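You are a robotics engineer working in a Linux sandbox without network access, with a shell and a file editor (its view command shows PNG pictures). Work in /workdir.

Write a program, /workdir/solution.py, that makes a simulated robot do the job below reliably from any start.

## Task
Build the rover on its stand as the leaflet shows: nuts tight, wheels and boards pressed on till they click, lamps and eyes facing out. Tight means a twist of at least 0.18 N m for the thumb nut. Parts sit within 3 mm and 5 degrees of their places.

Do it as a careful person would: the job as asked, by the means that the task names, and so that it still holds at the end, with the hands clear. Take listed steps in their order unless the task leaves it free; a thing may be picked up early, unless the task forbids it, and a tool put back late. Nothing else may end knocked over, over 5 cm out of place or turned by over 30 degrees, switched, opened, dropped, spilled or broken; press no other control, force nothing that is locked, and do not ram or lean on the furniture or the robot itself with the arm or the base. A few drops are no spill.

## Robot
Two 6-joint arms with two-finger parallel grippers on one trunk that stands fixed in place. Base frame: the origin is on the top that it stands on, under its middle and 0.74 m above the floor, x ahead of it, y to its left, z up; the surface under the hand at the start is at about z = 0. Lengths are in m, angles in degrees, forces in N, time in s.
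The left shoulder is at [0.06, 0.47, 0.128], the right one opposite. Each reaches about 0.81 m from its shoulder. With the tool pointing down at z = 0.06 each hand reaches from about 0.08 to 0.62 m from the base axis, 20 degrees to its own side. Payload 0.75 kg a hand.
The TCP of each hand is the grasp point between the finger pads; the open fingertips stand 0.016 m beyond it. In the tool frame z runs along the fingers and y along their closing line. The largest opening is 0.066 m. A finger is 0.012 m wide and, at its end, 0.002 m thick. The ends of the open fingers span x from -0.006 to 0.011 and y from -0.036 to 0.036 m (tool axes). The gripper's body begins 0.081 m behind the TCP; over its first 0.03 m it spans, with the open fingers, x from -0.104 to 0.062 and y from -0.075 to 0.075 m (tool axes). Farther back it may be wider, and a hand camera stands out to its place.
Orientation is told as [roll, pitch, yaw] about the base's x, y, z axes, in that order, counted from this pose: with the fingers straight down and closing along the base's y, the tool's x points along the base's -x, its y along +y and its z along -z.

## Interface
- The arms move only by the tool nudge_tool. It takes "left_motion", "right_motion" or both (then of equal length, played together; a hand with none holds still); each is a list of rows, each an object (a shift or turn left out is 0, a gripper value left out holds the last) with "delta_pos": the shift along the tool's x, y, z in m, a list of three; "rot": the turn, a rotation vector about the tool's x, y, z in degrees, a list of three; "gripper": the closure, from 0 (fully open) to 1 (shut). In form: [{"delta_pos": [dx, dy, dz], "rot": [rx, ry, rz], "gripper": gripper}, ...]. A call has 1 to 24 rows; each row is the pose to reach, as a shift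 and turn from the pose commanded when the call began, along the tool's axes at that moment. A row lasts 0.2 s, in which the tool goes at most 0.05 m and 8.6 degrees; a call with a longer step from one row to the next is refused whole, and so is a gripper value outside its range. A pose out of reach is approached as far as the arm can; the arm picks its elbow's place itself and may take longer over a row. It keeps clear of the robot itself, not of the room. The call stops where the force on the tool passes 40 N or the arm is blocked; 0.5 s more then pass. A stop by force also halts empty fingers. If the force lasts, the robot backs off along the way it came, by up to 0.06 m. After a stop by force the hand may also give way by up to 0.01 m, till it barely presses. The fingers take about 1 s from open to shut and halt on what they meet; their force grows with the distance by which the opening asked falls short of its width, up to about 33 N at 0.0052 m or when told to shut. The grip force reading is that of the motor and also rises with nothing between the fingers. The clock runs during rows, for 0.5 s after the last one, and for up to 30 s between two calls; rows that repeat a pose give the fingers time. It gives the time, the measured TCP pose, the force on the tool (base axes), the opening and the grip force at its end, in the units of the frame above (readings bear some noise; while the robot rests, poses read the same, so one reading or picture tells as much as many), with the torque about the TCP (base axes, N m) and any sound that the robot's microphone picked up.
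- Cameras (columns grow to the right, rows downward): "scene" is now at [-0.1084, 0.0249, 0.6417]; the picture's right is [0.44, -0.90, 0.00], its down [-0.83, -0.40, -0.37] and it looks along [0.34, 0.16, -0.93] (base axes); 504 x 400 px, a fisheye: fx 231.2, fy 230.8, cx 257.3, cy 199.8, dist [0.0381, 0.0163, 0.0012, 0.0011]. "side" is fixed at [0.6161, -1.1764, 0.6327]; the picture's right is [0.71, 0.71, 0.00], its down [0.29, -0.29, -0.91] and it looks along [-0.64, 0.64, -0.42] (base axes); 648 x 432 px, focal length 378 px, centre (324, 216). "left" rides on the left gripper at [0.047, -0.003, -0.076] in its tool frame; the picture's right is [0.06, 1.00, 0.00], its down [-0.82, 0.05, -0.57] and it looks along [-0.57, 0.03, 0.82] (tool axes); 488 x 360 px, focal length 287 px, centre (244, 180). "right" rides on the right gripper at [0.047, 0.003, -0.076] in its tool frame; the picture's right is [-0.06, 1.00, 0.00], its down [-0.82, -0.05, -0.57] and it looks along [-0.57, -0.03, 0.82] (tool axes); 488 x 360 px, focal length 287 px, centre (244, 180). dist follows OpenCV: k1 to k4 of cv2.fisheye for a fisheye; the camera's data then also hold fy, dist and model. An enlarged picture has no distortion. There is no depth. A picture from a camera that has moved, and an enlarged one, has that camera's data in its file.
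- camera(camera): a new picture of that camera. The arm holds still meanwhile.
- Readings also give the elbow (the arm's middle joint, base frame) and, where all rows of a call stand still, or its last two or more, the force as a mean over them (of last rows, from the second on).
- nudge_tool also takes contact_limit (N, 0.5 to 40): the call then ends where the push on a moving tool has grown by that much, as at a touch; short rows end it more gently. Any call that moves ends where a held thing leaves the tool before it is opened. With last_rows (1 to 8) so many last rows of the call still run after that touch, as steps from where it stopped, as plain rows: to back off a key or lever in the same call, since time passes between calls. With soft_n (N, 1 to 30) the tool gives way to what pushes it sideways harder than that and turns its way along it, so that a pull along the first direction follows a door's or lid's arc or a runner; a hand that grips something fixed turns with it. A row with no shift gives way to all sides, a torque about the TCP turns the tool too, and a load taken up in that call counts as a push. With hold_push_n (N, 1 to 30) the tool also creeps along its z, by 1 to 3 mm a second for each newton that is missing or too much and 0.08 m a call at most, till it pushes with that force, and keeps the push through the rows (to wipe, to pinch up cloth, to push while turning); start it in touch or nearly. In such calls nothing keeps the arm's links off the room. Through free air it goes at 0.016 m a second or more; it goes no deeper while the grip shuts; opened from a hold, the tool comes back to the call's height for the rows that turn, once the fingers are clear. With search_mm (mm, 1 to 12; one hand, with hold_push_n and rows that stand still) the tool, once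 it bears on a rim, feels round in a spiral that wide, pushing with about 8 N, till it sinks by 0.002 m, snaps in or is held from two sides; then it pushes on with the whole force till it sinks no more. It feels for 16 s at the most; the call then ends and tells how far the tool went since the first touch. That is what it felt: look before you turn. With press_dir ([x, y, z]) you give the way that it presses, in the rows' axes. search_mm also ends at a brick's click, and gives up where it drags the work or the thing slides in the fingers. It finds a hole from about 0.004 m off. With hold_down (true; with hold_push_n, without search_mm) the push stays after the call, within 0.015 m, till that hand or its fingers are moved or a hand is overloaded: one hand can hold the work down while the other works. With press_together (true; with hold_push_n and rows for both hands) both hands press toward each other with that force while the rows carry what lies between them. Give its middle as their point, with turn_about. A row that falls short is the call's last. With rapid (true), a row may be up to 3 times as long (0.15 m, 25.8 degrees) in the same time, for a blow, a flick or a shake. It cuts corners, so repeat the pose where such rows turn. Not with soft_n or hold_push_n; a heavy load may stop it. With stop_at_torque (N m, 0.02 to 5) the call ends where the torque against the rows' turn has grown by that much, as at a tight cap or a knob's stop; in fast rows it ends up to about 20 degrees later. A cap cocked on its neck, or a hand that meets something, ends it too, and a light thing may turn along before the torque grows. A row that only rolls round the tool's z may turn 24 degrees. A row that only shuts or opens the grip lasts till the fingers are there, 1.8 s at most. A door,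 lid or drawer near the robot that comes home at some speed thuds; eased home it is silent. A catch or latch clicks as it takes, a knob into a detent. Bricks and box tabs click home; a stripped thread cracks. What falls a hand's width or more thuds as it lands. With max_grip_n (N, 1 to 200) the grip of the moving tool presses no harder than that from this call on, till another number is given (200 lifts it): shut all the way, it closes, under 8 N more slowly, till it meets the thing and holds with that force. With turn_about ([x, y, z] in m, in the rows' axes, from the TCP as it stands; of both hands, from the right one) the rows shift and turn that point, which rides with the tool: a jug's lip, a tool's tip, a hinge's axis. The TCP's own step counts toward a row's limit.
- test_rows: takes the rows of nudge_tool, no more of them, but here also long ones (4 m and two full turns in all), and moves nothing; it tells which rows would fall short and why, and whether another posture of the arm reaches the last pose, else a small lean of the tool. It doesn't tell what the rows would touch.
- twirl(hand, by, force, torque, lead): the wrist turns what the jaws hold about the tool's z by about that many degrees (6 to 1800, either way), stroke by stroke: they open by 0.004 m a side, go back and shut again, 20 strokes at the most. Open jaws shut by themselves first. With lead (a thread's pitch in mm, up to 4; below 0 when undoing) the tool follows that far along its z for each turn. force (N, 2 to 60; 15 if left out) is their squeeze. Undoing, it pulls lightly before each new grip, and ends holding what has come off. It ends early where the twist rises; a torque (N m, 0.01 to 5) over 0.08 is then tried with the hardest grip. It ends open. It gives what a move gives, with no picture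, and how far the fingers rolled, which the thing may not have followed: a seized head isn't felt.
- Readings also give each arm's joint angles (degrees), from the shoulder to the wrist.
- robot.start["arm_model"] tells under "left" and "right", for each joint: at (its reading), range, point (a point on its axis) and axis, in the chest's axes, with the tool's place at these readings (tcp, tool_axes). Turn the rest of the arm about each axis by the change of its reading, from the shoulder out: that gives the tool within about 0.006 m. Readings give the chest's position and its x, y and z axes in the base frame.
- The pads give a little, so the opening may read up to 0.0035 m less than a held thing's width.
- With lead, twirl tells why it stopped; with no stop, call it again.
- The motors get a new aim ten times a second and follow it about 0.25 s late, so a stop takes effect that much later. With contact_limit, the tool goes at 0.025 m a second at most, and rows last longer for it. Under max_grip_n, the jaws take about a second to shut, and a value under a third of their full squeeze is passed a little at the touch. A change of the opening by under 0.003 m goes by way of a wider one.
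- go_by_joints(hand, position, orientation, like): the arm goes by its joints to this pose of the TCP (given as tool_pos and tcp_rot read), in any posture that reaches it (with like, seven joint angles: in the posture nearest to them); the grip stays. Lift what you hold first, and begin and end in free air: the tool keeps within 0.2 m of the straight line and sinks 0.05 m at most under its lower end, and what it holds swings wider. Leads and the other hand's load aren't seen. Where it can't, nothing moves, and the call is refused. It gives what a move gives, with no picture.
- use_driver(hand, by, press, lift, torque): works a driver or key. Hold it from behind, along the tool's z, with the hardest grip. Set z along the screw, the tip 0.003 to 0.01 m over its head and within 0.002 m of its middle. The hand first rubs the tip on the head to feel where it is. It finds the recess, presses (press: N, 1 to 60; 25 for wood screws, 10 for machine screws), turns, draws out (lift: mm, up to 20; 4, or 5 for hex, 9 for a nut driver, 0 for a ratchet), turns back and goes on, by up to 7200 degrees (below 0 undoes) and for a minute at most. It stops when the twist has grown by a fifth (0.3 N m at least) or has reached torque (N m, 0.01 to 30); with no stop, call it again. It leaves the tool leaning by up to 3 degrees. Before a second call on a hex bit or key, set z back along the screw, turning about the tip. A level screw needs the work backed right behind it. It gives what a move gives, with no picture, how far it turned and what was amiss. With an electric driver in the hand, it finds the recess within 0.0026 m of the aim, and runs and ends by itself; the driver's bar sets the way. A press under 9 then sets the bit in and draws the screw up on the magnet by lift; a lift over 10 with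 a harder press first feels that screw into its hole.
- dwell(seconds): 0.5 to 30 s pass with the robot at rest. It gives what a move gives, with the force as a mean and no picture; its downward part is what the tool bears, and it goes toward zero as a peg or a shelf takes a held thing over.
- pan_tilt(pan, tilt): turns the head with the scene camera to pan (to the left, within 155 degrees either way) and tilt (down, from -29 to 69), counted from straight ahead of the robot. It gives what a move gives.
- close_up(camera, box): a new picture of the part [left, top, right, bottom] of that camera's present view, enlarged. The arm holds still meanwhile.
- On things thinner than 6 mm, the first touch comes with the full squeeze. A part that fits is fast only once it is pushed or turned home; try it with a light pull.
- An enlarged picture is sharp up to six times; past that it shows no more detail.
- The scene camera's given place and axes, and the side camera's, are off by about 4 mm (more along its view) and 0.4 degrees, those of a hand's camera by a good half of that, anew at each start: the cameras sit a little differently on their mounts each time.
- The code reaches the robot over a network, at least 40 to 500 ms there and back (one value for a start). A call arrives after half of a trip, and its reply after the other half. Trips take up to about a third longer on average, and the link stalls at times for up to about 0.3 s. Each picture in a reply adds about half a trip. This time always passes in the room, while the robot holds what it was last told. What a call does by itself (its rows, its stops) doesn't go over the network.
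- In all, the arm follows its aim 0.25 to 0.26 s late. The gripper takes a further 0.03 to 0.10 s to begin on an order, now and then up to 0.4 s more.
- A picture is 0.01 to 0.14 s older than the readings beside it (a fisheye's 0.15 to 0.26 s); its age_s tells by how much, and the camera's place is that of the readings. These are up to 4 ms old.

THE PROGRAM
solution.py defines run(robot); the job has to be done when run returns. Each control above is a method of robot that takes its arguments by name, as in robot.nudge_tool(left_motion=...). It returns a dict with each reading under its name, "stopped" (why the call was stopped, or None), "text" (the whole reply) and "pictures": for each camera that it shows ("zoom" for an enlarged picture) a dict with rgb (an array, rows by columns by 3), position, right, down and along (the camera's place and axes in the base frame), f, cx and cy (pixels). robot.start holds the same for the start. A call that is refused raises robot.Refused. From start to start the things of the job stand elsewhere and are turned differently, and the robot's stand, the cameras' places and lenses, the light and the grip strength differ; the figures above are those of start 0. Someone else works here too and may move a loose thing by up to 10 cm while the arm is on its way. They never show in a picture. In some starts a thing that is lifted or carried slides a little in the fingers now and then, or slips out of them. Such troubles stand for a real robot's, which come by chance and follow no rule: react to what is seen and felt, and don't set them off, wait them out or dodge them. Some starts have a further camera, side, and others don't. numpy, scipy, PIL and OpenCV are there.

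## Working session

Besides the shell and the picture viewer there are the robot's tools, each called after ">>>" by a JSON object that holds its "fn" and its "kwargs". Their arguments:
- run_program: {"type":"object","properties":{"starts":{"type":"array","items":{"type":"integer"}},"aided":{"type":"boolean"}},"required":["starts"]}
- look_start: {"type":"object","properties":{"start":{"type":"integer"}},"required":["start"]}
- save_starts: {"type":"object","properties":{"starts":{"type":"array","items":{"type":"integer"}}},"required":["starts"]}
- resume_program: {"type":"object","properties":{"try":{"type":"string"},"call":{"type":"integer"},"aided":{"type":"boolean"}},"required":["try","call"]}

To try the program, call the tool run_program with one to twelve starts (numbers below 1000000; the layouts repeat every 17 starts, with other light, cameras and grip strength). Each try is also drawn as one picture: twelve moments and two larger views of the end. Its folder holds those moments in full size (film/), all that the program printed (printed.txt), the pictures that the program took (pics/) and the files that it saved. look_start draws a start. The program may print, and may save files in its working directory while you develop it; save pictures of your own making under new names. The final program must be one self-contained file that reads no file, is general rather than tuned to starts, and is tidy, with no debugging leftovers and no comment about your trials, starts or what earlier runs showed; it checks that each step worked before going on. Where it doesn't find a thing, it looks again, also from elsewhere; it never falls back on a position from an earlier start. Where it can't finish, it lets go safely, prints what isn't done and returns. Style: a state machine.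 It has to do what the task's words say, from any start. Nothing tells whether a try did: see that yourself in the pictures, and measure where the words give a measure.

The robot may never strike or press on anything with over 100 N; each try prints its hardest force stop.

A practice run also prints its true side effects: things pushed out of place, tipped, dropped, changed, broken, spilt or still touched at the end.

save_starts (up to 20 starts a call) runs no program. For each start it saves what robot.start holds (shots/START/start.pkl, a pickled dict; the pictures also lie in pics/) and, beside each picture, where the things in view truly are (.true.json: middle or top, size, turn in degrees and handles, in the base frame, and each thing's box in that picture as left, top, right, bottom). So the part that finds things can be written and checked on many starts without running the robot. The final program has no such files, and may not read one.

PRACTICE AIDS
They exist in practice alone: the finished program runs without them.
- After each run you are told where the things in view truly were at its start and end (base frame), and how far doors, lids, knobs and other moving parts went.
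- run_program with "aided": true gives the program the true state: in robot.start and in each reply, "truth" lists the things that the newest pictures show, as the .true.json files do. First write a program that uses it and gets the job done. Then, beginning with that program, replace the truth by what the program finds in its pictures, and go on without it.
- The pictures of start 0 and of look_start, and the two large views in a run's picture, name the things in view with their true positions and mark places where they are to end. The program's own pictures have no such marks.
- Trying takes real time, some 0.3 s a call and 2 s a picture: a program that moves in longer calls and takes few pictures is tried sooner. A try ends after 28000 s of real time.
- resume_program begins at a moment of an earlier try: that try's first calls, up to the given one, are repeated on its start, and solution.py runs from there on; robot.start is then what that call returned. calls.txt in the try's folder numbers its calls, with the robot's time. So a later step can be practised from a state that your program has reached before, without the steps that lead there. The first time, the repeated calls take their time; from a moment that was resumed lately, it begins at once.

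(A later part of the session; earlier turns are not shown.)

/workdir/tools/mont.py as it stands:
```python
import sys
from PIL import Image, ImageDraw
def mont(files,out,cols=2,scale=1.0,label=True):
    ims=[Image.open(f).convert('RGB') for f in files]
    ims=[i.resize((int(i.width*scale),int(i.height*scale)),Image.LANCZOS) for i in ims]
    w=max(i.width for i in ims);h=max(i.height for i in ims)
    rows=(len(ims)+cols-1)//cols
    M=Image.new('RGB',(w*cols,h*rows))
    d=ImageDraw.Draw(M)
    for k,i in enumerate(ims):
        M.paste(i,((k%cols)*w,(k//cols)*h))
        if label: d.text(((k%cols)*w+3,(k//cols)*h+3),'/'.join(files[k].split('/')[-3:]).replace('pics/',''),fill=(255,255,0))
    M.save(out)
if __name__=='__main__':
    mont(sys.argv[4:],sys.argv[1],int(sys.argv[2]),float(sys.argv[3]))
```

View /workdir/tmp/a.png

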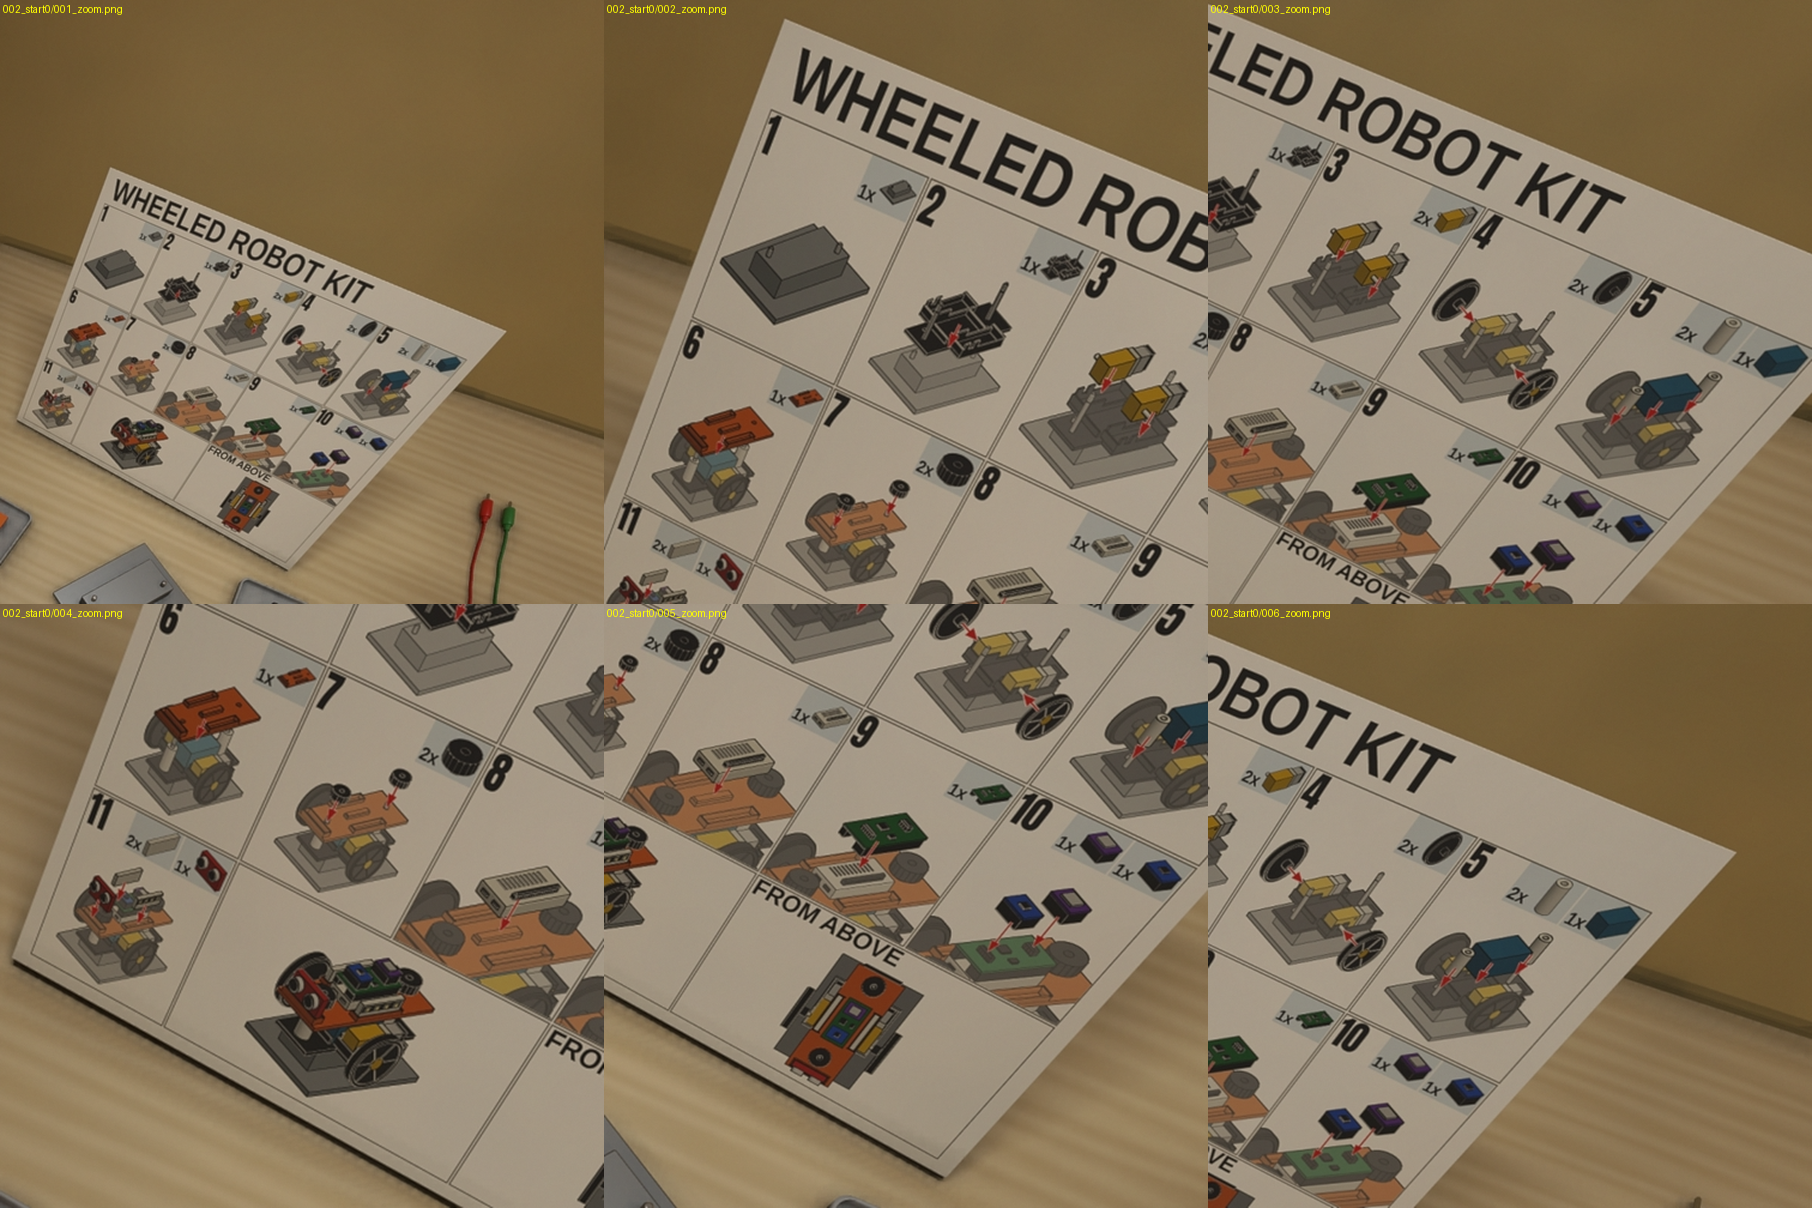

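View /workdir/tmp/b.png

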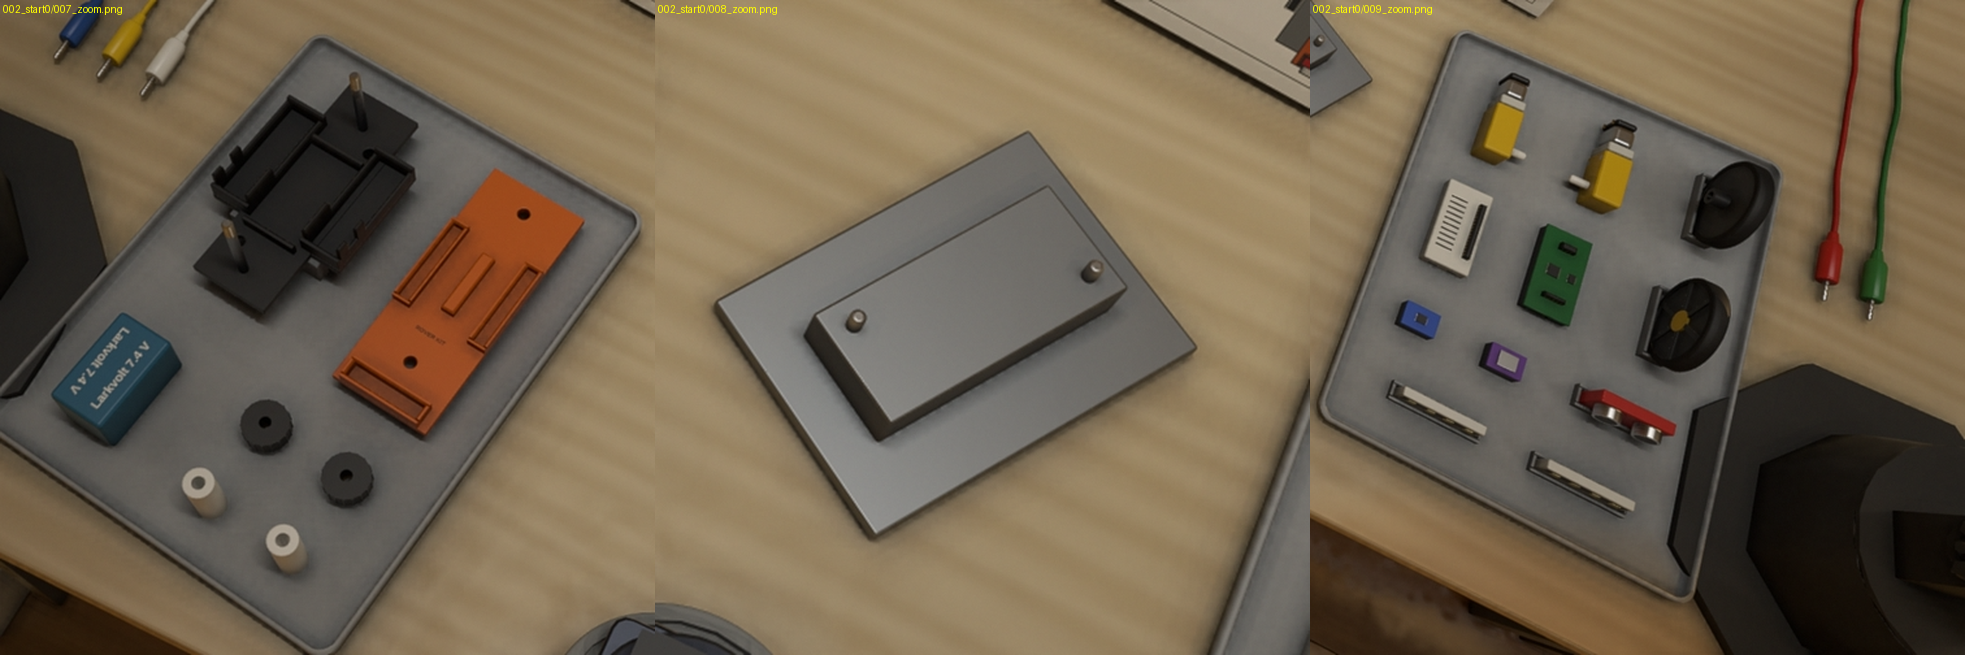

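```bash
cd /workdir; python3 tools/mont.py tmp/a.png 4 0.95 $(for i in 1 2 3 4 5 6 7 8 9 10 11 12 13 14 15 16; do echo shots/$i/pics/000_scene.png; done); python3 - <<'E'
import pickle,json
import numpy as np
for i in range(17):
    s=pickle.load(open(f'shots/{i}/start.pkl','rb'))
    names={}
    for c in s['pictures']:
        for t in json.load(open(f'shots/{i}/pics/000_{c}.true.json'))['things']:
            names[(t['name'],tuple(t['centre']))]=t
    p=s['pictures']['scene']
    print(i,list(s['pictures']),s['head pan, tilt'],p['position'],p['f'],p['cx'],p['cy'],s['chest position'],s['left_tool_pos'],s['right_tool_pos'],s['pictures']['left']['f'],s['pictures']['right']['f'])
    print('   ',[(t['name'].split()[-1],t['centre'][:2],t['yaw']) for t in names.values() if t['name'] in('build stand','rover chassis','rover deck','computer module')], len(names))
E
pip list 2>/dev/null; which gcc cc g++
```

```text
0 ['scene', 'right', 'left', 'side'] [25.8, 68.0] [-0.1084  0.0249  0.6417] 231.2 257.3 199.8 [0.0001, 0.0, 0.1279] [0.3954, 0.4696, 0.2034] [0.3089, -0.4391, 0.3289] 287.1 287.1
    [('stand', [0.198, -0.036], -124.0), ('chassis', [0.183, 0.283], -98.0), ('deck', [0.167, 0.181], -98.0), ('module', [0.148, -0.201], -92.0)] 16
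1 ['scene', 'right', 'left', 'side'] [10.4, 68.8] [-0.1046  0.0102  0.641 ] 231.2 257.3 199.8 [-0.0, 0.0001, 0.1279] [0.3959, 0.4706, 0.2442] [0.3672, -0.4055, 0.25] 287.1 287.1
    [('stand', [0.176, -0.01], -86.0), ('chassis', [0.186, 0.279], -99.0), ('deck', [0.168, 0.177], -99.0), ('module', [0.128, -0.19], -81.0)] 16
2 ['scene', 'right', 'left', 'side'] [11.7, 68.8] [-0.1049  0.0114  0.6411] 231.2 257.3 199.8 [-0.0001, -0.0, 0.128] [0.3957, 0.47, 0.2433] [0.287, -0.3578, 0.2492] 287.1 287.1
    [('stand', [0.192, 0.02], -79.0), ('chassis', [0.194, 0.277], -86.0), ('deck', [0.199, 0.174], -86.0), ('module', [0.151, -0.195], -93.0)] 16
3 ['scene', 'right', 'left', 'side'] [-27.0, 68.8] [-0.1098 -0.0256  0.641 ] 231.2 257.3 199.8 [0.0001, 0.0002, 0.1281] [0.3961, 0.4709, 0.2767] [0.3384, -0.3581, 0.2836] 287.1 287.1
    [('stand', [0.153, -0.048], -97.0), ('chassis', [0.193, 0.282], -91.0), ('deck', [0.19, 0.179], -91.0), ('module', [0.139, -0.21], -93.0)] 16
4 ['scene', 'right', 'left', 'side'] [7.3, 57.6] [-0.0906  0.0088  0.6535] 231.2 257.3 199.8 [-0.0001, -0.0001, 0.1279] [0.3952, 0.4709, 0.2035] [0.3552, -0.43, 0.3115] 287.1 287.1
    [('stand', [0.157, -0.038], -59.0), ('chassis', [0.168, 0.292], -85.0), ('deck', [0.176, 0.19], -85.0), ('module', [0.127, -0.197], -84.0)] 16
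5 ['scene', 'right', 'left', 'side'] [19.7, 66.5] [-0.1042  0.0201  0.6433] 231.2 257.3 199.8 [-0.0001, 0.0003, 0.1279] [0.3954, 0.4706, 0.2032] [0.2863, -0.3042, 0.3451] 287.1 287.1
    [('stand', [0.199, 0.023], -101.0), ('chassis', [0.168, 0.283], -91.0), ('deck', [0.164, 0.18], -91.0), ('module', [0.145, -0.198], -89.0)] 16
6 ['scene', 'right', 'left', 'side'] [-21.9, 68.8] [-0.1077 -0.021   0.641 ] 231.2 257.3 199.8 [0.0, 0.0001, 0.1278] [0.3966, 0.469, 0.274] [0.3541, -0.4669, 0.2793] 287.1 287.1
    [('stand', [0.159, 0.02], -71.0), ('chassis', [0.193, 0.276], -88.0), ('deck', [0.195, 0.173], -88.0), ('module', [0.146, -0.198], -99.0)] 16
7 ['scene', 'right', 'left', 'side'] [22.4, 68.8] [-0.1079  0.0214  0.641 ] 231.2 257.3 199.8 [0.0, -0.0001, 0.1279] [0.2882, -0.0056, 0.2162] [0.3728, -0.4458, 0.2625] 287.1 287.1
    [('stand', [0.188, -0.049], -98.0), ('chassis', [0.173, 0.282], -92.0), ('deck', [0.168, 0.179], -92.0), ('module', [0.155, -0.201], -89.0)] 16
8 ['scene', 'right', 'left', 'side'] [-2.5, 48.9] [-0.0812 -0.0034  0.6648] 231.2 257.3 199.8 [0.0, -0.0, 0.128] [0.2882, -0.0064, 0.2157] [0.3135, -0.3685, 0.299] 287.1 287.1
    [('stand', [0.196, 0.0], -75.0), ('chassis', [0.195, 0.277], -95.0), ('deck', [0.184, 0.174], -95.0), ('module', [0.155, -0.212], -93.0)] 16
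9 ['scene', 'right', 'left', 'side'] [16.6, 53.9] [-0.0892  0.0211  0.658 ] 231.2 257.3 199.8 [0.0, 0.0, 0.1281] [0.3957, 0.4694, 0.2401] [0.3683, -0.4383, 0.2458] 287.1 287.1
    [('stand', [0.198, 0.017], -102.0), ('chassis', [0.179, 0.304], -86.0), ('deck', [0.184, 0.201], -86.0), ('module', [0.142, -0.207], -94.0)] 16
10 ['scene', 'right', 'left', 'side'] [17.3, 68.8] [-0.1062  0.0167  0.6411] 231.2 257.3 199.8 [0.0, -0.0, 0.1279] [0.3959, 0.4714, 0.2494] [0.294, -0.3327, 0.2544] 287.1 287.1
    [('stand', [0.168, -0.039], -70.0), ('chassis', [0.191, 0.297], -90.0), ('deck', [0.189, 0.194], -90.0), ('module', [0.159, -0.201], -90.0)] 16
11 ['scene', 'right', 'left', 'side'] [4.2, 68.8] [-0.1038  0.004   0.6411] 231.2 257.3 199.8 [0.0, 0.0, 0.128] [0.3955, 0.4697, 0.2351] [0.2681, -0.3767, 0.2405] 287.1 287.1
    [('stand', [0.161, -0.036], -72.0), ('chassis', [0.191, 0.3], -87.0), ('deck', [0.196, 0.197], -87.0), ('module', [0.137, -0.208], -95.0)] 16
12 ['scene', 'right', 'left', 'side'] [-19.9, 68.8] [-0.107  -0.0192  0.6411] 231.2 257.3 199.8 [0.0001, 0.0001, 0.1281] [0.3964, 0.4707, 0.2707] [0.3032, -0.4417, 0.2759] 287.1 287.1
    [('stand', [0.18, 0.004], -97.0), ('chassis', [0.19, 0.304], -85.0), ('deck', [0.199, 0.202], -85.0), ('module', [0.16, -0.209], -93.0)] 16
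13 ['scene', 'right', 'left', 'side'] [-8.6, 68.8] [-0.1043 -0.0085  0.6411] 231.2 257.3 199.8 [-0.0001, 0.0001, 0.128] [0.3965, 0.4691, 0.2608] [0.366, -0.4061, 0.2655] 287.1 287.1
    [('stand', [0.177, 0.008], -83.0), ('chassis', [0.163, 0.283], -86.0), ('deck', [0.169, 0.18], -86.0), ('module', [0.135, -0.207], -94.0)] 16
14 ['scene', 'right', 'left', 'side'] [13.5, 68.8] [-0.1052  0.0131  0.6411] 231.2 257.3 199.8 [-0.0001, -0.0002, 0.1279] [0.2879, -0.0068, 0.2157] [0.3694, -0.4303, 0.3063] 287.1 287.1
    [('stand', [0.194, -0.044], -89.0), ('chassis', [0.183, 0.27], -95.0), ('deck', [0.172, 0.168], -95.0), ('module', [0.127, -0.19], -85.0)] 16
15 ['scene', 'right', 'left', 'side'] [-1.7, 68.8] [-0.1036 -0.0017  0.6411] 231.2 257.3 199.8 [-0.0, -0.0001, 0.128] [0.3949, 0.4709, 0.2031] [0.3348, -0.3594, 0.3203] 287.1 287.1
    [('stand', [0.175, -0.045], -86.0), ('chassis', [0.176, 0.29], -82.0), ('deck', [0.189, 0.188], -82.0), ('module', [0.144, -0.186], -92.0)] 16
16 ['scene', 'right', 'left', 'side'] [-20.4, 68.8] [-0.1072 -0.0197  0.6411] 231.2 257.3 199.8 [-0.0001, 0.0, 0.1279] [0.2881, -0.008, 0.2158] [0.3711, -0.3901, 0.2999] 287.1 287.1
    [('stand', [0.144, -0.021], -101.0), ('chassis', [0.177, 0.288], -80.0), ('deck', [0.193, 0.186], -80.0), ('module', [0.146, -0.202], -97.0)] 16which: no gcc in (/usr/local/sbin:/usr/local/bin:/usr/sbin:/usr/bin:/sbin:/bin)
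which: no cc in (/usr/local/sbin:/usr/local/bin:/usr/sbin:/usr/bin:/sbin:/bin)
which: no g++ in (/usr/local/sbin:/usr/local/bin:/usr/sbin:/usr/bin:/sbin:/bin)
```

View /workdir/tmp/a.png

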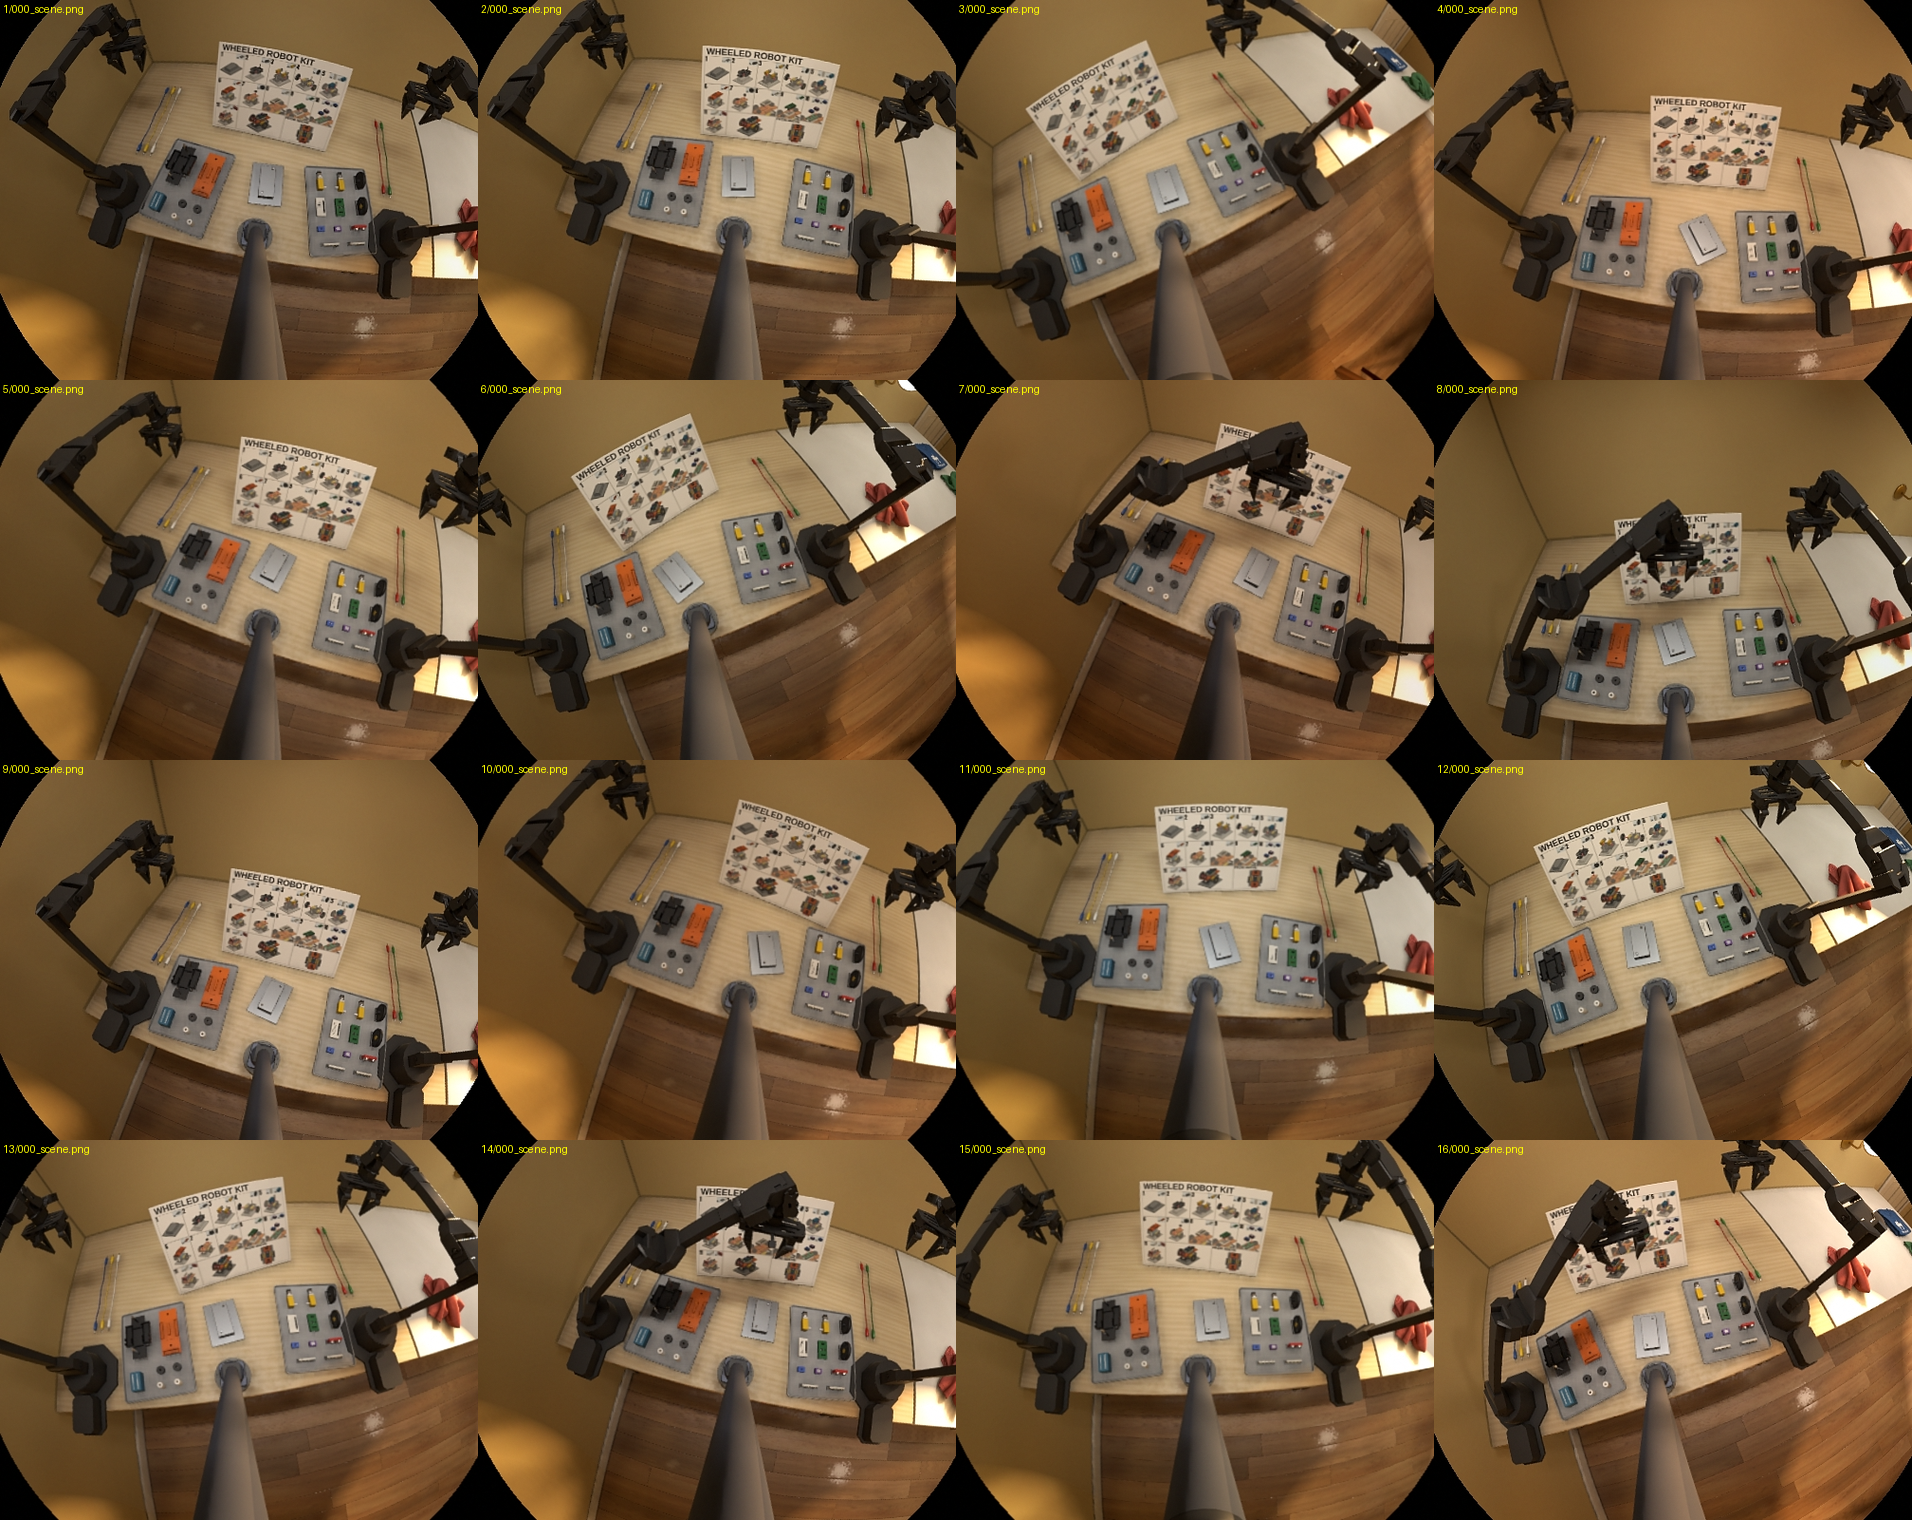

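```bash
cd /workdir; python3 - <<'E'
import pickle,json
import numpy as np
import scipy, cv2
print(np.__version__, scipy.__version__, cv2.__version__)
for ref,grp in (('rover chassis',['battery pack','rover deck','deck spacer','thumb nut']),('computer module',['drive motor','drive wheel','light bar','range finder'])):
  for i in range(17):
    T=json.load(open(f'shots/{i}/pics/000_scene.true.json'))['things']
    r=[t for t in T if t['name']==ref][0]
    a=np.radians(r['yaw']+90);R=np.array([[np.cos(a),np.sin(a)],[-np.sin(a),np.cos(a)]])
    out=[]
    for t in T:
        if t['name'] in grp:
            d=R@(np.array(t['centre'][:2])-r['centre'][:2])*1000
            out.append((t['name'].split()[-1][:4],int(round(d[0])),int(round(d[1])),int((t['yaw']-r['yaw'])%360)))
    print(i,sorted(out))
E
cat > solution.py <<'E'
import numpy as np, time, os, sys
from scipy.spatial.transform import Rotation as Rot
R0=np.diag([-1.,1,-1])
def pose(p,rpy):
    T=np.eye(4);T[:3,:3]=Rot.from_euler('xyz',rpy,degrees=True).as_matrix()@R0;T[:3,3]=p;return T
def run(robot):
    print(os.getcwd(), os.path.exists('/workdir/tools'), os.cpu_count())
    s=robot.start
    cmd={h:pose(s[h+'_tool_pos'],s[h+'_tcp_rot']) for h in('left','right')}
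    def go(h,p,rpy,show=False,**kw):
        T=pose(p,rpy);D=np.linalg.inv(cmd[h])@T
        rv=Rot.from_matrix(D[:3,:3]).as_rotvec(degrees=True)
        n=int(max(np.linalg.norm(D[:3,3])/0.04,np.linalg.norm(rv)/8))+1
        rows=[{'delta_pos':list(D[:3,3]*(k+1)/n),'rot':list(rv*(k+1)/n)} for k in range(n)]
        t=time.time()
        r=robot.nudge_tool(**{h+'_motion':rows},**kw)
        cmd[h]=T
        print(h,p,rpy,'->',r[h+'_tool_pos'],r[h+'_tcp_rot'],r[h+'_ft_force'],r['stopped'],list(r['pictures']),'n',n,'real %.2f'%(time.time()-t),r['clock'])
        if show: print(r['text'])
        return r
    r=robot.pan_tilt(pan=0,tilt=66); print(r['text'],list(r['pictures']))
    go('left',[0.25,0.3,0.28],[0,0,0],True)
    go('left',[0.27,0.0,0.26],[0,-20,0])
    print(robot.test_rows(left_motion=[{'delta_pos':[0,0,0.01]},{'delta_pos':[-1,0,0.01]}])['text'])
    t=time.time();robot.camera(camera='left');print('cam',time.time()-t)
    for x in (40,170,300):
        for y in (30,130,230):
            t=time.time();robot.close_up(camera='left',box=[x,y,x+160,y+120]);print('zoom',time.time()-t)
    go('left',[0.25,0.3,0.28],[0,0,0])
    go('left',[0.18,0.283,0.13],[0,0,-8]);robot.camera(camera='left')
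    go('left',[0.18,0.283,0.13],[0,0,82]);robot.camera(camera='left')
    go('left',[0.167,0.181,0.11],[0,0,82]);robot.camera(camera='left')
    go('left',[0.167,0.181,0.10],[0,0,-8]);robot.camera(camera='left')
    go('right',[0.235,-0.244,0.2],[0,0,0])
    go('right',[0.235,-0.244,0.08],[0,0,0]);robot.camera(camera='right')
    go('right',[0.148,-0.235,0.07],[0,0,0]);robot.camera(camera='right')
    go('right',[0.07,-0.235,0.07],[0,0,0]);robot.camera(camera='right')
E
```

```text
2.3.5 1.16.1 4.12.0
0 [('deck', -2, -103, 0), ('nut', -119, -113, 0), ('nut', -119, -61, 0), ('pack', -143, 17, 0), ('spac', -167, -112, 0), ('spac', -167, -61, 0)]
1 [('deck', -2, -104, 0), ('nut', -119, -114, 0), ('nut', -119, -62, 0), ('pack', -143, 16, 0), ('spac', -167, -115, 0), ('spac', -167, -62, 0)]
2 [('deck', -2, -103, 0), ('nut', -120, -112, 0), ('nut', -119, -60, 0), ('pack', -143, 18, 0), ('spac', -168, -113, 0), ('spac', -168, -60, 0)]
3 [('deck', -1, -103, 0), ('nut', -119, -113, 0), ('nut', -119, -61, 0), ('pack', -142, 17, 0), ('spac', -167, -113, 0), ('spac', -167, -61, 0)]
4 [('deck', -1, -102, 0), ('nut', -119, -113, 0), ('nut', -119, -61, 0), ('pack', -143, 17, 0), ('spac', -167, -114, 0), ('spac', -167, -62, 0)]
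5 [('deck', -2, -103, 0), ('nut', -120, -112, 0), ('nut', -120, -60, 0), ('pack', -143, 19, 0), ('spac', -168, -112, 0), ('spac', -168, -60, 0)]
6 [('deck', -2, -103, 0), ('nut', -119, -113, 0), ('nut', -119, -62, 0), ('pack', -144, 16, 0), ('spac', -167, -113, 0), ('spac', -167, -61, 0)]
7 [('deck', -1, -103, 0), ('nut', -119, -113, 0), ('nut', -119, -61, 0), ('pack', -143, 17, 0), ('spac', -167, -113, 0), ('spac', -167, -61, 0)]
8 [('deck', -2, -104, 0), ('nut', -120, -113, 0), ('nut', -119, -61, 0), ('pack', -143, 18, 0), ('spac', -168, -112, 0), ('spac', -167, -60, 0)]
9 [('deck', -2, -103, 0), ('nut', -120, -61, 0), ('nut', -119, -113, 0), ('pack', -142, 18, 0), ('spac', -167, -113, 0), ('spac', -167, -61, 0)]
10 [('deck', -2, -103, 0), ('nut', -119, -113, 0), ('nut', -119, -61, 0), ('pack', -143, 17, 0), ('spac', -167, -113, 0), ('spac', -167, -61, 0)]
11 [('deck', 0, -103, 0), ('nut', -118, -114, 0), ('nut', -118, -62, 0), ('pack', -143, 16, 0), ('spac', -166, -114, 0), ('spac', -166, -62, 0)]
12 [('deck', 0, -102, 0), ('nut', -118, -62, 0), ('nut', -117, -113, 0), ('pack', -143, 17, 0), ('spac', -166, -114, 0), ('spac', -166, -62, 0)]
13 [('deck', -1, -103, 0), ('nut', -120, -62, 0), ('nut', -119, -114, 0), ('pack', -143, 16, 0), ('spac', -168, -61, 0), ('spac', -167, -114, 0)]
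14 [('deck', -2, -103, 0), ('nut', -120, -112, 0), ('nut', -119, -61, 0), ('pack', -143, 18, 0), ('spac', -168, -112, 0), ('spac', -167, -60, 0)]
15 [('deck', -1, -103, 0), ('nut', -119, -114, 0), ('nut', -119, -61, 0), ('pack', -143, 17, 0), ('spac', -167, -113, 0), ('spac', -167, -61, 0)]
16 [('deck', -2, -103, 0), ('nut', -119, -113, 0), ('nut', -119, -61, 0), ('pack', -143, 17, 0), ('spac', -167, -113, 0), ('spac', -167, -61, 0)]
0 [('bar', -117, -114, 270), ('bar', -117, -24, 270), ('find', -70, -125, 0), ('moto', 88, -9, 90), ('moto', 89, -71, 90), ('whee', -2, -140, 90), ('whee', 88, -141, 90)]
1 [('bar', -118, -114, 270), ('bar', -118, -24, 270), ('find', -71, -124, 0), ('moto', 88, -72, 90), ('moto', 88, -10, 90), ('whee', -3, -141, 90), ('whee', 87, -141, 90)]
2 [('bar', -118, -25, 270), ('bar', -117, -115, 270), ('find', -70, -125, 0), ('moto', 88, -71, 90), ('moto', 88, -9, 90), ('whee', -2, -141, 90), ('whee', 88, -141, 90)]
3 [('bar', -119, -113, 270), ('bar', -118, -23, 270), ('find', -72, -124, 0), ('moto', 88, -71, 90), ('moto', 88, -10, 90), ('whee', -4, -140, 90), ('whee', 87, -142, 90)]
4 [('bar', -119, -113, 270), ('bar', -118, -23, 270), ('find', -72, -123, 0), ('moto', 87, -72, 90), ('moto', 87, -10, 90), ('whee', -4, -140, 90), ('whee', 86, -142, 90)]
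5 [('bar', -117, -115, 270), ('bar', -117, -25, 270), ('find', -69, -125, 0), ('moto', 89, -72, 90), ('moto', 89, -10, 90), ('whee', -1, -141, 90), ('whee', 89, -142, 90)]
6 [('bar', -119, -113, 270), ('bar', -118, -23, 270), ('find', -71, -124, 0), ('moto', 88, -72, 90), ('moto', 89, -10, 90), ('whee', -3, -140, 90), ('whee', 86, -142, 90)]
7 [('bar', -118, -115, 270), ('bar', -118, -25, 270), ('find', -70, -124, 0), ('moto', 88, -71, 90), ('moto', 88, -9, 90), ('whee', -2, -140, 90), ('whee', 88, -141, 90)]
8 [('bar', -118, -24, 270), ('bar', -117, -114, 270), ('find', -70, -125, 0), ('moto', 89, -71, 90), ('moto', 89, -9, 90), ('whee', -2, -141, 90), ('whee', 89, -142, 90)]
9 [('bar', -118, -24, 270), ('bar', -117, -113, 270), ('find', -70, -124, 0), ('moto', 88, -71, 90), ('moto', 88, -9, 90), ('whee', -2, -140, 90), ('whee', 88, -140, 90)]
10 [('bar', -118, -115, 270), ('bar', -118, -25, 270), ('find', -70, -125, 0), ('moto', 88, -72, 90), ('moto', 88, -10, 90), ('whee', -3, -141, 90), ('whee', 87, -141, 90)]
11 [('bar', -119, -114, 270), ('bar', -118, -23, 270), ('find', -70, -124, 0), ('moto', 88, -73, 90), ('moto', 88, -10, 90), ('whee', -3, -141, 90), ('whee', 87, -142, 90)]
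12 [('bar', -119, -113, 270), ('bar', -118, -23, 270), ('find', -72, -124, 0), ('moto', 88, -72, 90), ('moto', 88, -10, 90), ('whee', -4, -141, 90), ('whee', 87, -142, 90)]
13 [('bar', -118, -113, 270), ('bar', -118, -23, 270), ('find', -72, -123, 0), ('moto', 87, -72, 90), ('moto', 88, -10, 90), ('whee', -3, -141, 90), ('whee', 86, -142, 90)]
14 [('bar', -118, -25, 270), ('bar', -117, -114, 270), ('find', -70, -124, 0), ('moto', 88, -71, 90), ('moto', 88, -9, 90), ('whee', -2, -140, 90), ('whee', 88, -140, 90)]
15 [('bar', -118, -115, 270), ('bar', -118, -25, 270), ('find', -70, -125, 0), ('moto', 87, -9, 90), ('moto', 89, -71, 90), ('whee', -2, -141, 90), ('whee', 88, -141, 90)]
16 [('bar', -118, -114, 270), ('bar', -118, -24, 270), ('find', -70, -124, 0), ('moto', 88, -72, 90), ('moto', 88, -9, 90), ('whee', -3, -140, 90), ('whee', 88, -141, 90)]
```

>>> {"fn": "run_program", "kwargs": {"starts": [0], "aided": true}}

```text
start 0: the program ran to its end; ended at 29 s after 30 calls; force stops 0; side effects: none; picture: runs/003_start0/film.png
truly, at the start (base frame, m): build stand middle [0.198, -0.036, 0.02], turned -124.0 degrees; rover chassis middle [0.183, 0.283, 0.04], turned -98.0 degrees; battery pack middle [0.044, 0.32, 0.019], turned -98.0 degrees; rover deck middle [0.167, 0.181, 0.019], turned -98.0 degrees; range finder middle [0.074, -0.323, 0.018], turned -92.0 degrees; drive motor middle [0.234, -0.275, 0.015], turned -2.0 degrees; deck spacer middle [0.009, 0.246, 0.021], turned -98.0 degrees; light bar middle [0.03, -0.221, 0.013], turned 178.0 degrees; drive motor middle [0.236, -0.213, 0.015], turned -2.0 degrees; deck spacer middle [0.002, 0.195, 0.021], turned -98.0 degrees; light bar middle [0.027, -0.311, 0.013], turned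 178.0 degrees; drive wheel middle [0.141, -0.341, 0.034], turned -2.0 degrees; drive wheel middle [0.231, -0.345, 0.034], turned -2.0 degrees; thumb nut middle [0.057, 0.239, 0.011], turned -98.0 degrees; thumb nut middle [0.049, 0.188, 0.011], turned -98.0 degrees; computer module middle [0.148, -0.201, 0.012], turned -92.0 degrees
truly, at the end (base frame, m): build stand middle [0.198, -0.036, 0.02], turned -124.0 degrees; rover chassis middle [0.183, 0.283, 0.04], turned -98.0 degrees; battery pack middle [0.044, 0.32, 0.019], turned -98.0 degrees; rover deck middle [0.167, 0.181, 0.019], turned -98.0 degrees; range finder middle [0.074, -0.323, 0.018], turned -92.0 degrees; drive motor middle [0.234, -0.275, 0.015], turned -2.0 degrees; deck spacer middle [0.009, 0.246, 0.021], turned -98.0 degrees; light bar middle [0.03, -0.221, 0.013], turned 178.0 degrees; drive motor middle [0.236, -0.213, 0.015], turned -2.0 degrees; deck spacer middle [0.002, 0.195, 0.021], turned -98.0 degrees; light bar middle [0.027, -0.311, 0.013], turned 178.0 degrees; drive wheel middle [0.141, -0.341, 0.034], turned -2.0 degrees; drive wheel middle [0.231, -0.345, 0.034], turned -2.0 degrees; thumb nut middle [0.057, 0.239, 0.011], turned -98.0 degrees; thumb nut middle [0.049, 0.188, 0.011], turned -98.0 degrees; computer module middle [0.148, -0.201, 0.012], turned -92.0 degrees
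1] [1.0, -0.5, -4.1] None [] n 6 real 1.22 3.4
clock: 3.4
left_tool_pos: [0.2493, 0.3005, 0.2742]
left_tcp_rot: [0.9, 0.4, 0.1]
left_ft_force: [1.0, -0.5, -4.1]
left_wrist_torque: [-0.16, -0.15, -0.03]
left_gripper_width: 0.066
left_finger_force: 0.0
left_joint angles: [42.1, -18.7, 0.0, 100.6, -0.4, 99.1, 42.1]
left_elbow: [0.0312, 0.4961, 0.4335]
right_tool_pos: [0.3088, -0.439, 0.3289]
right_tcp_rot: [0.1, 0.7, 0.1]
right_ft_force: [-2.9, 0.2, -1.7]
right_wrist_torque: [-0.04, -0.15, -0.04]
right_gripper_width: 0.066
right_finger_force: 0.0
right_joint angles: [6.9, -17.1, 0.0, 88.3, 0.2, 109.4, 6.9]
right_elbow: [0.0284, -0.4716, 0.4317]
left joints allow a turn about the tool's z of: [210.0, -130.0]
chest position: [0.0001, 0.0, 0.1279]
chest axes: [[1.0, 0.0, 0.0], [0.0, 1.0, 0.0], [0.0, 0.0, 1.0]]
head pan, tilt: [-0.1, 66.0]
left [0.27, 0.0, 0.26] [0, -20, 0] -> [0.2684, 0.0005, 0.2533] [1.0, -20.3, -0.5] [-2.9, 12.0, -6.0] None [] n 8 real 1.56 5.7
left hand would fall short: row 2 (row 2: the arm is stretched; short by 0.945 m and 0.0 degrees; no clear posture reaches the last pose from here)
cam 0.5858535766601562
zoom 0.5196716785430908
zoom 0.5254645347595215
zoom 0.5607447624206543
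zoom 0.6136398315429688
zoom 0.5821313858032227
zoom 0.5460824966430664
zoom 0.6216609477996826
zoom 0.543626070022583
zoom 0.5886716842651367
left [0.25, 0.3, 0.28] [0, 0, 0] -> [0.2526, 0.2969, 0.2791] [0.5, -0.6, 0.0] [4.5, -4.2, 3.0] None [] n 8 real 1.98 11.1
left [0.18, 0.283, 0.13] [0, 0, -8] -> [0.1818, 0.283, 0.1308] [0.4, -0.5, -7.8] [0.3, 0.6, 3.3] None [] n 5 real 2.15 12.8
left [0.18, 0.283, 0.13] [0, 0, 82] -> [0.1812, 0.2838, 0.1289] [-0.5, -0.6, 81.8] [1.4, -1.8, 0.2] None [] n 12 real 2.87 16.2
left [0.167, 0.181, 0.11] [0, 0, 82] -> [0.1667, 0.1863, 0.1067] [-0.4, -1.2, 81.8] [-1.7, 4.5, 0.0] None [] n 3 real 1.28 17.8
left [0.167, 0.181, 0.1] [0, 0, -8] -> [0.1686, 0.1823, 0.0999] [0.5, -0.6, -8.1] [0.4, -0.3, 3.5] None [] n 12 real 2.33 21.2
right [0.235, -0.244, 0.2] [0, 0, 0] -> [0.2349, -0.246, 0.2028] [-0.1, -0.1, 0.1] [0.4, 1.7, 4.8] None [] n 7 real 2.22 23.6
right [0.235, -0.244, 0.08] [0, 0, 0] -> [0.2364, -0.2439, 0.0833] [-0.1, -0.1, 0.0] [0.3, 1.0, 4.6] None [] n 4 real 1.31 25.1
right [0.148, -0.235, 0.07] [0, 0, 0] -> [0.1501, -0.2362, 0.0677] [-0.9, -0.1, -0.2] [3.5, 8.3, 0.1] None [] n 3 real 1.20 26.7
right [0.07, -0.235, 0.07] [0, 0, 0] -> [0.0741, -0.2365, 0.0671] [-1.0, -0.5, -0.1] [-0.1, 7.8, -0.3] None [] n 2 real 0.92 28.1
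```

```bash
cd /workdir; head -3 runs/003_start0/printed.txt; P=runs/003_start0/pics; ls $P | grep png | tr '\n' ' '; python3 tools/mont.py tmp/a.png 3 1.3 $P/*_zoom.png; python3 tools/mont.py tmp/b.png 3 1.3 $(ls $P/*_{left,right}.png | grep -v 000_)
```

```text
/workdir/runs/003_start0 True 2
clock: 1.4
left_tool_pos: [0.3956, 0.4695, 0.2034]
000_left.png 000_right.png 000_scene.png 000_side.png 006_left.png 007_zoom.png 008_zoom.png 009_zoom.png 010_zoom.png 011_zoom.png 012_zoom.png 013_zoom.png 014_zoom.png 015_zoom.png 019_left.png 022_left.png 024_left.png 026_left.png 030_right.png 033_right.png 035_right.png 
```

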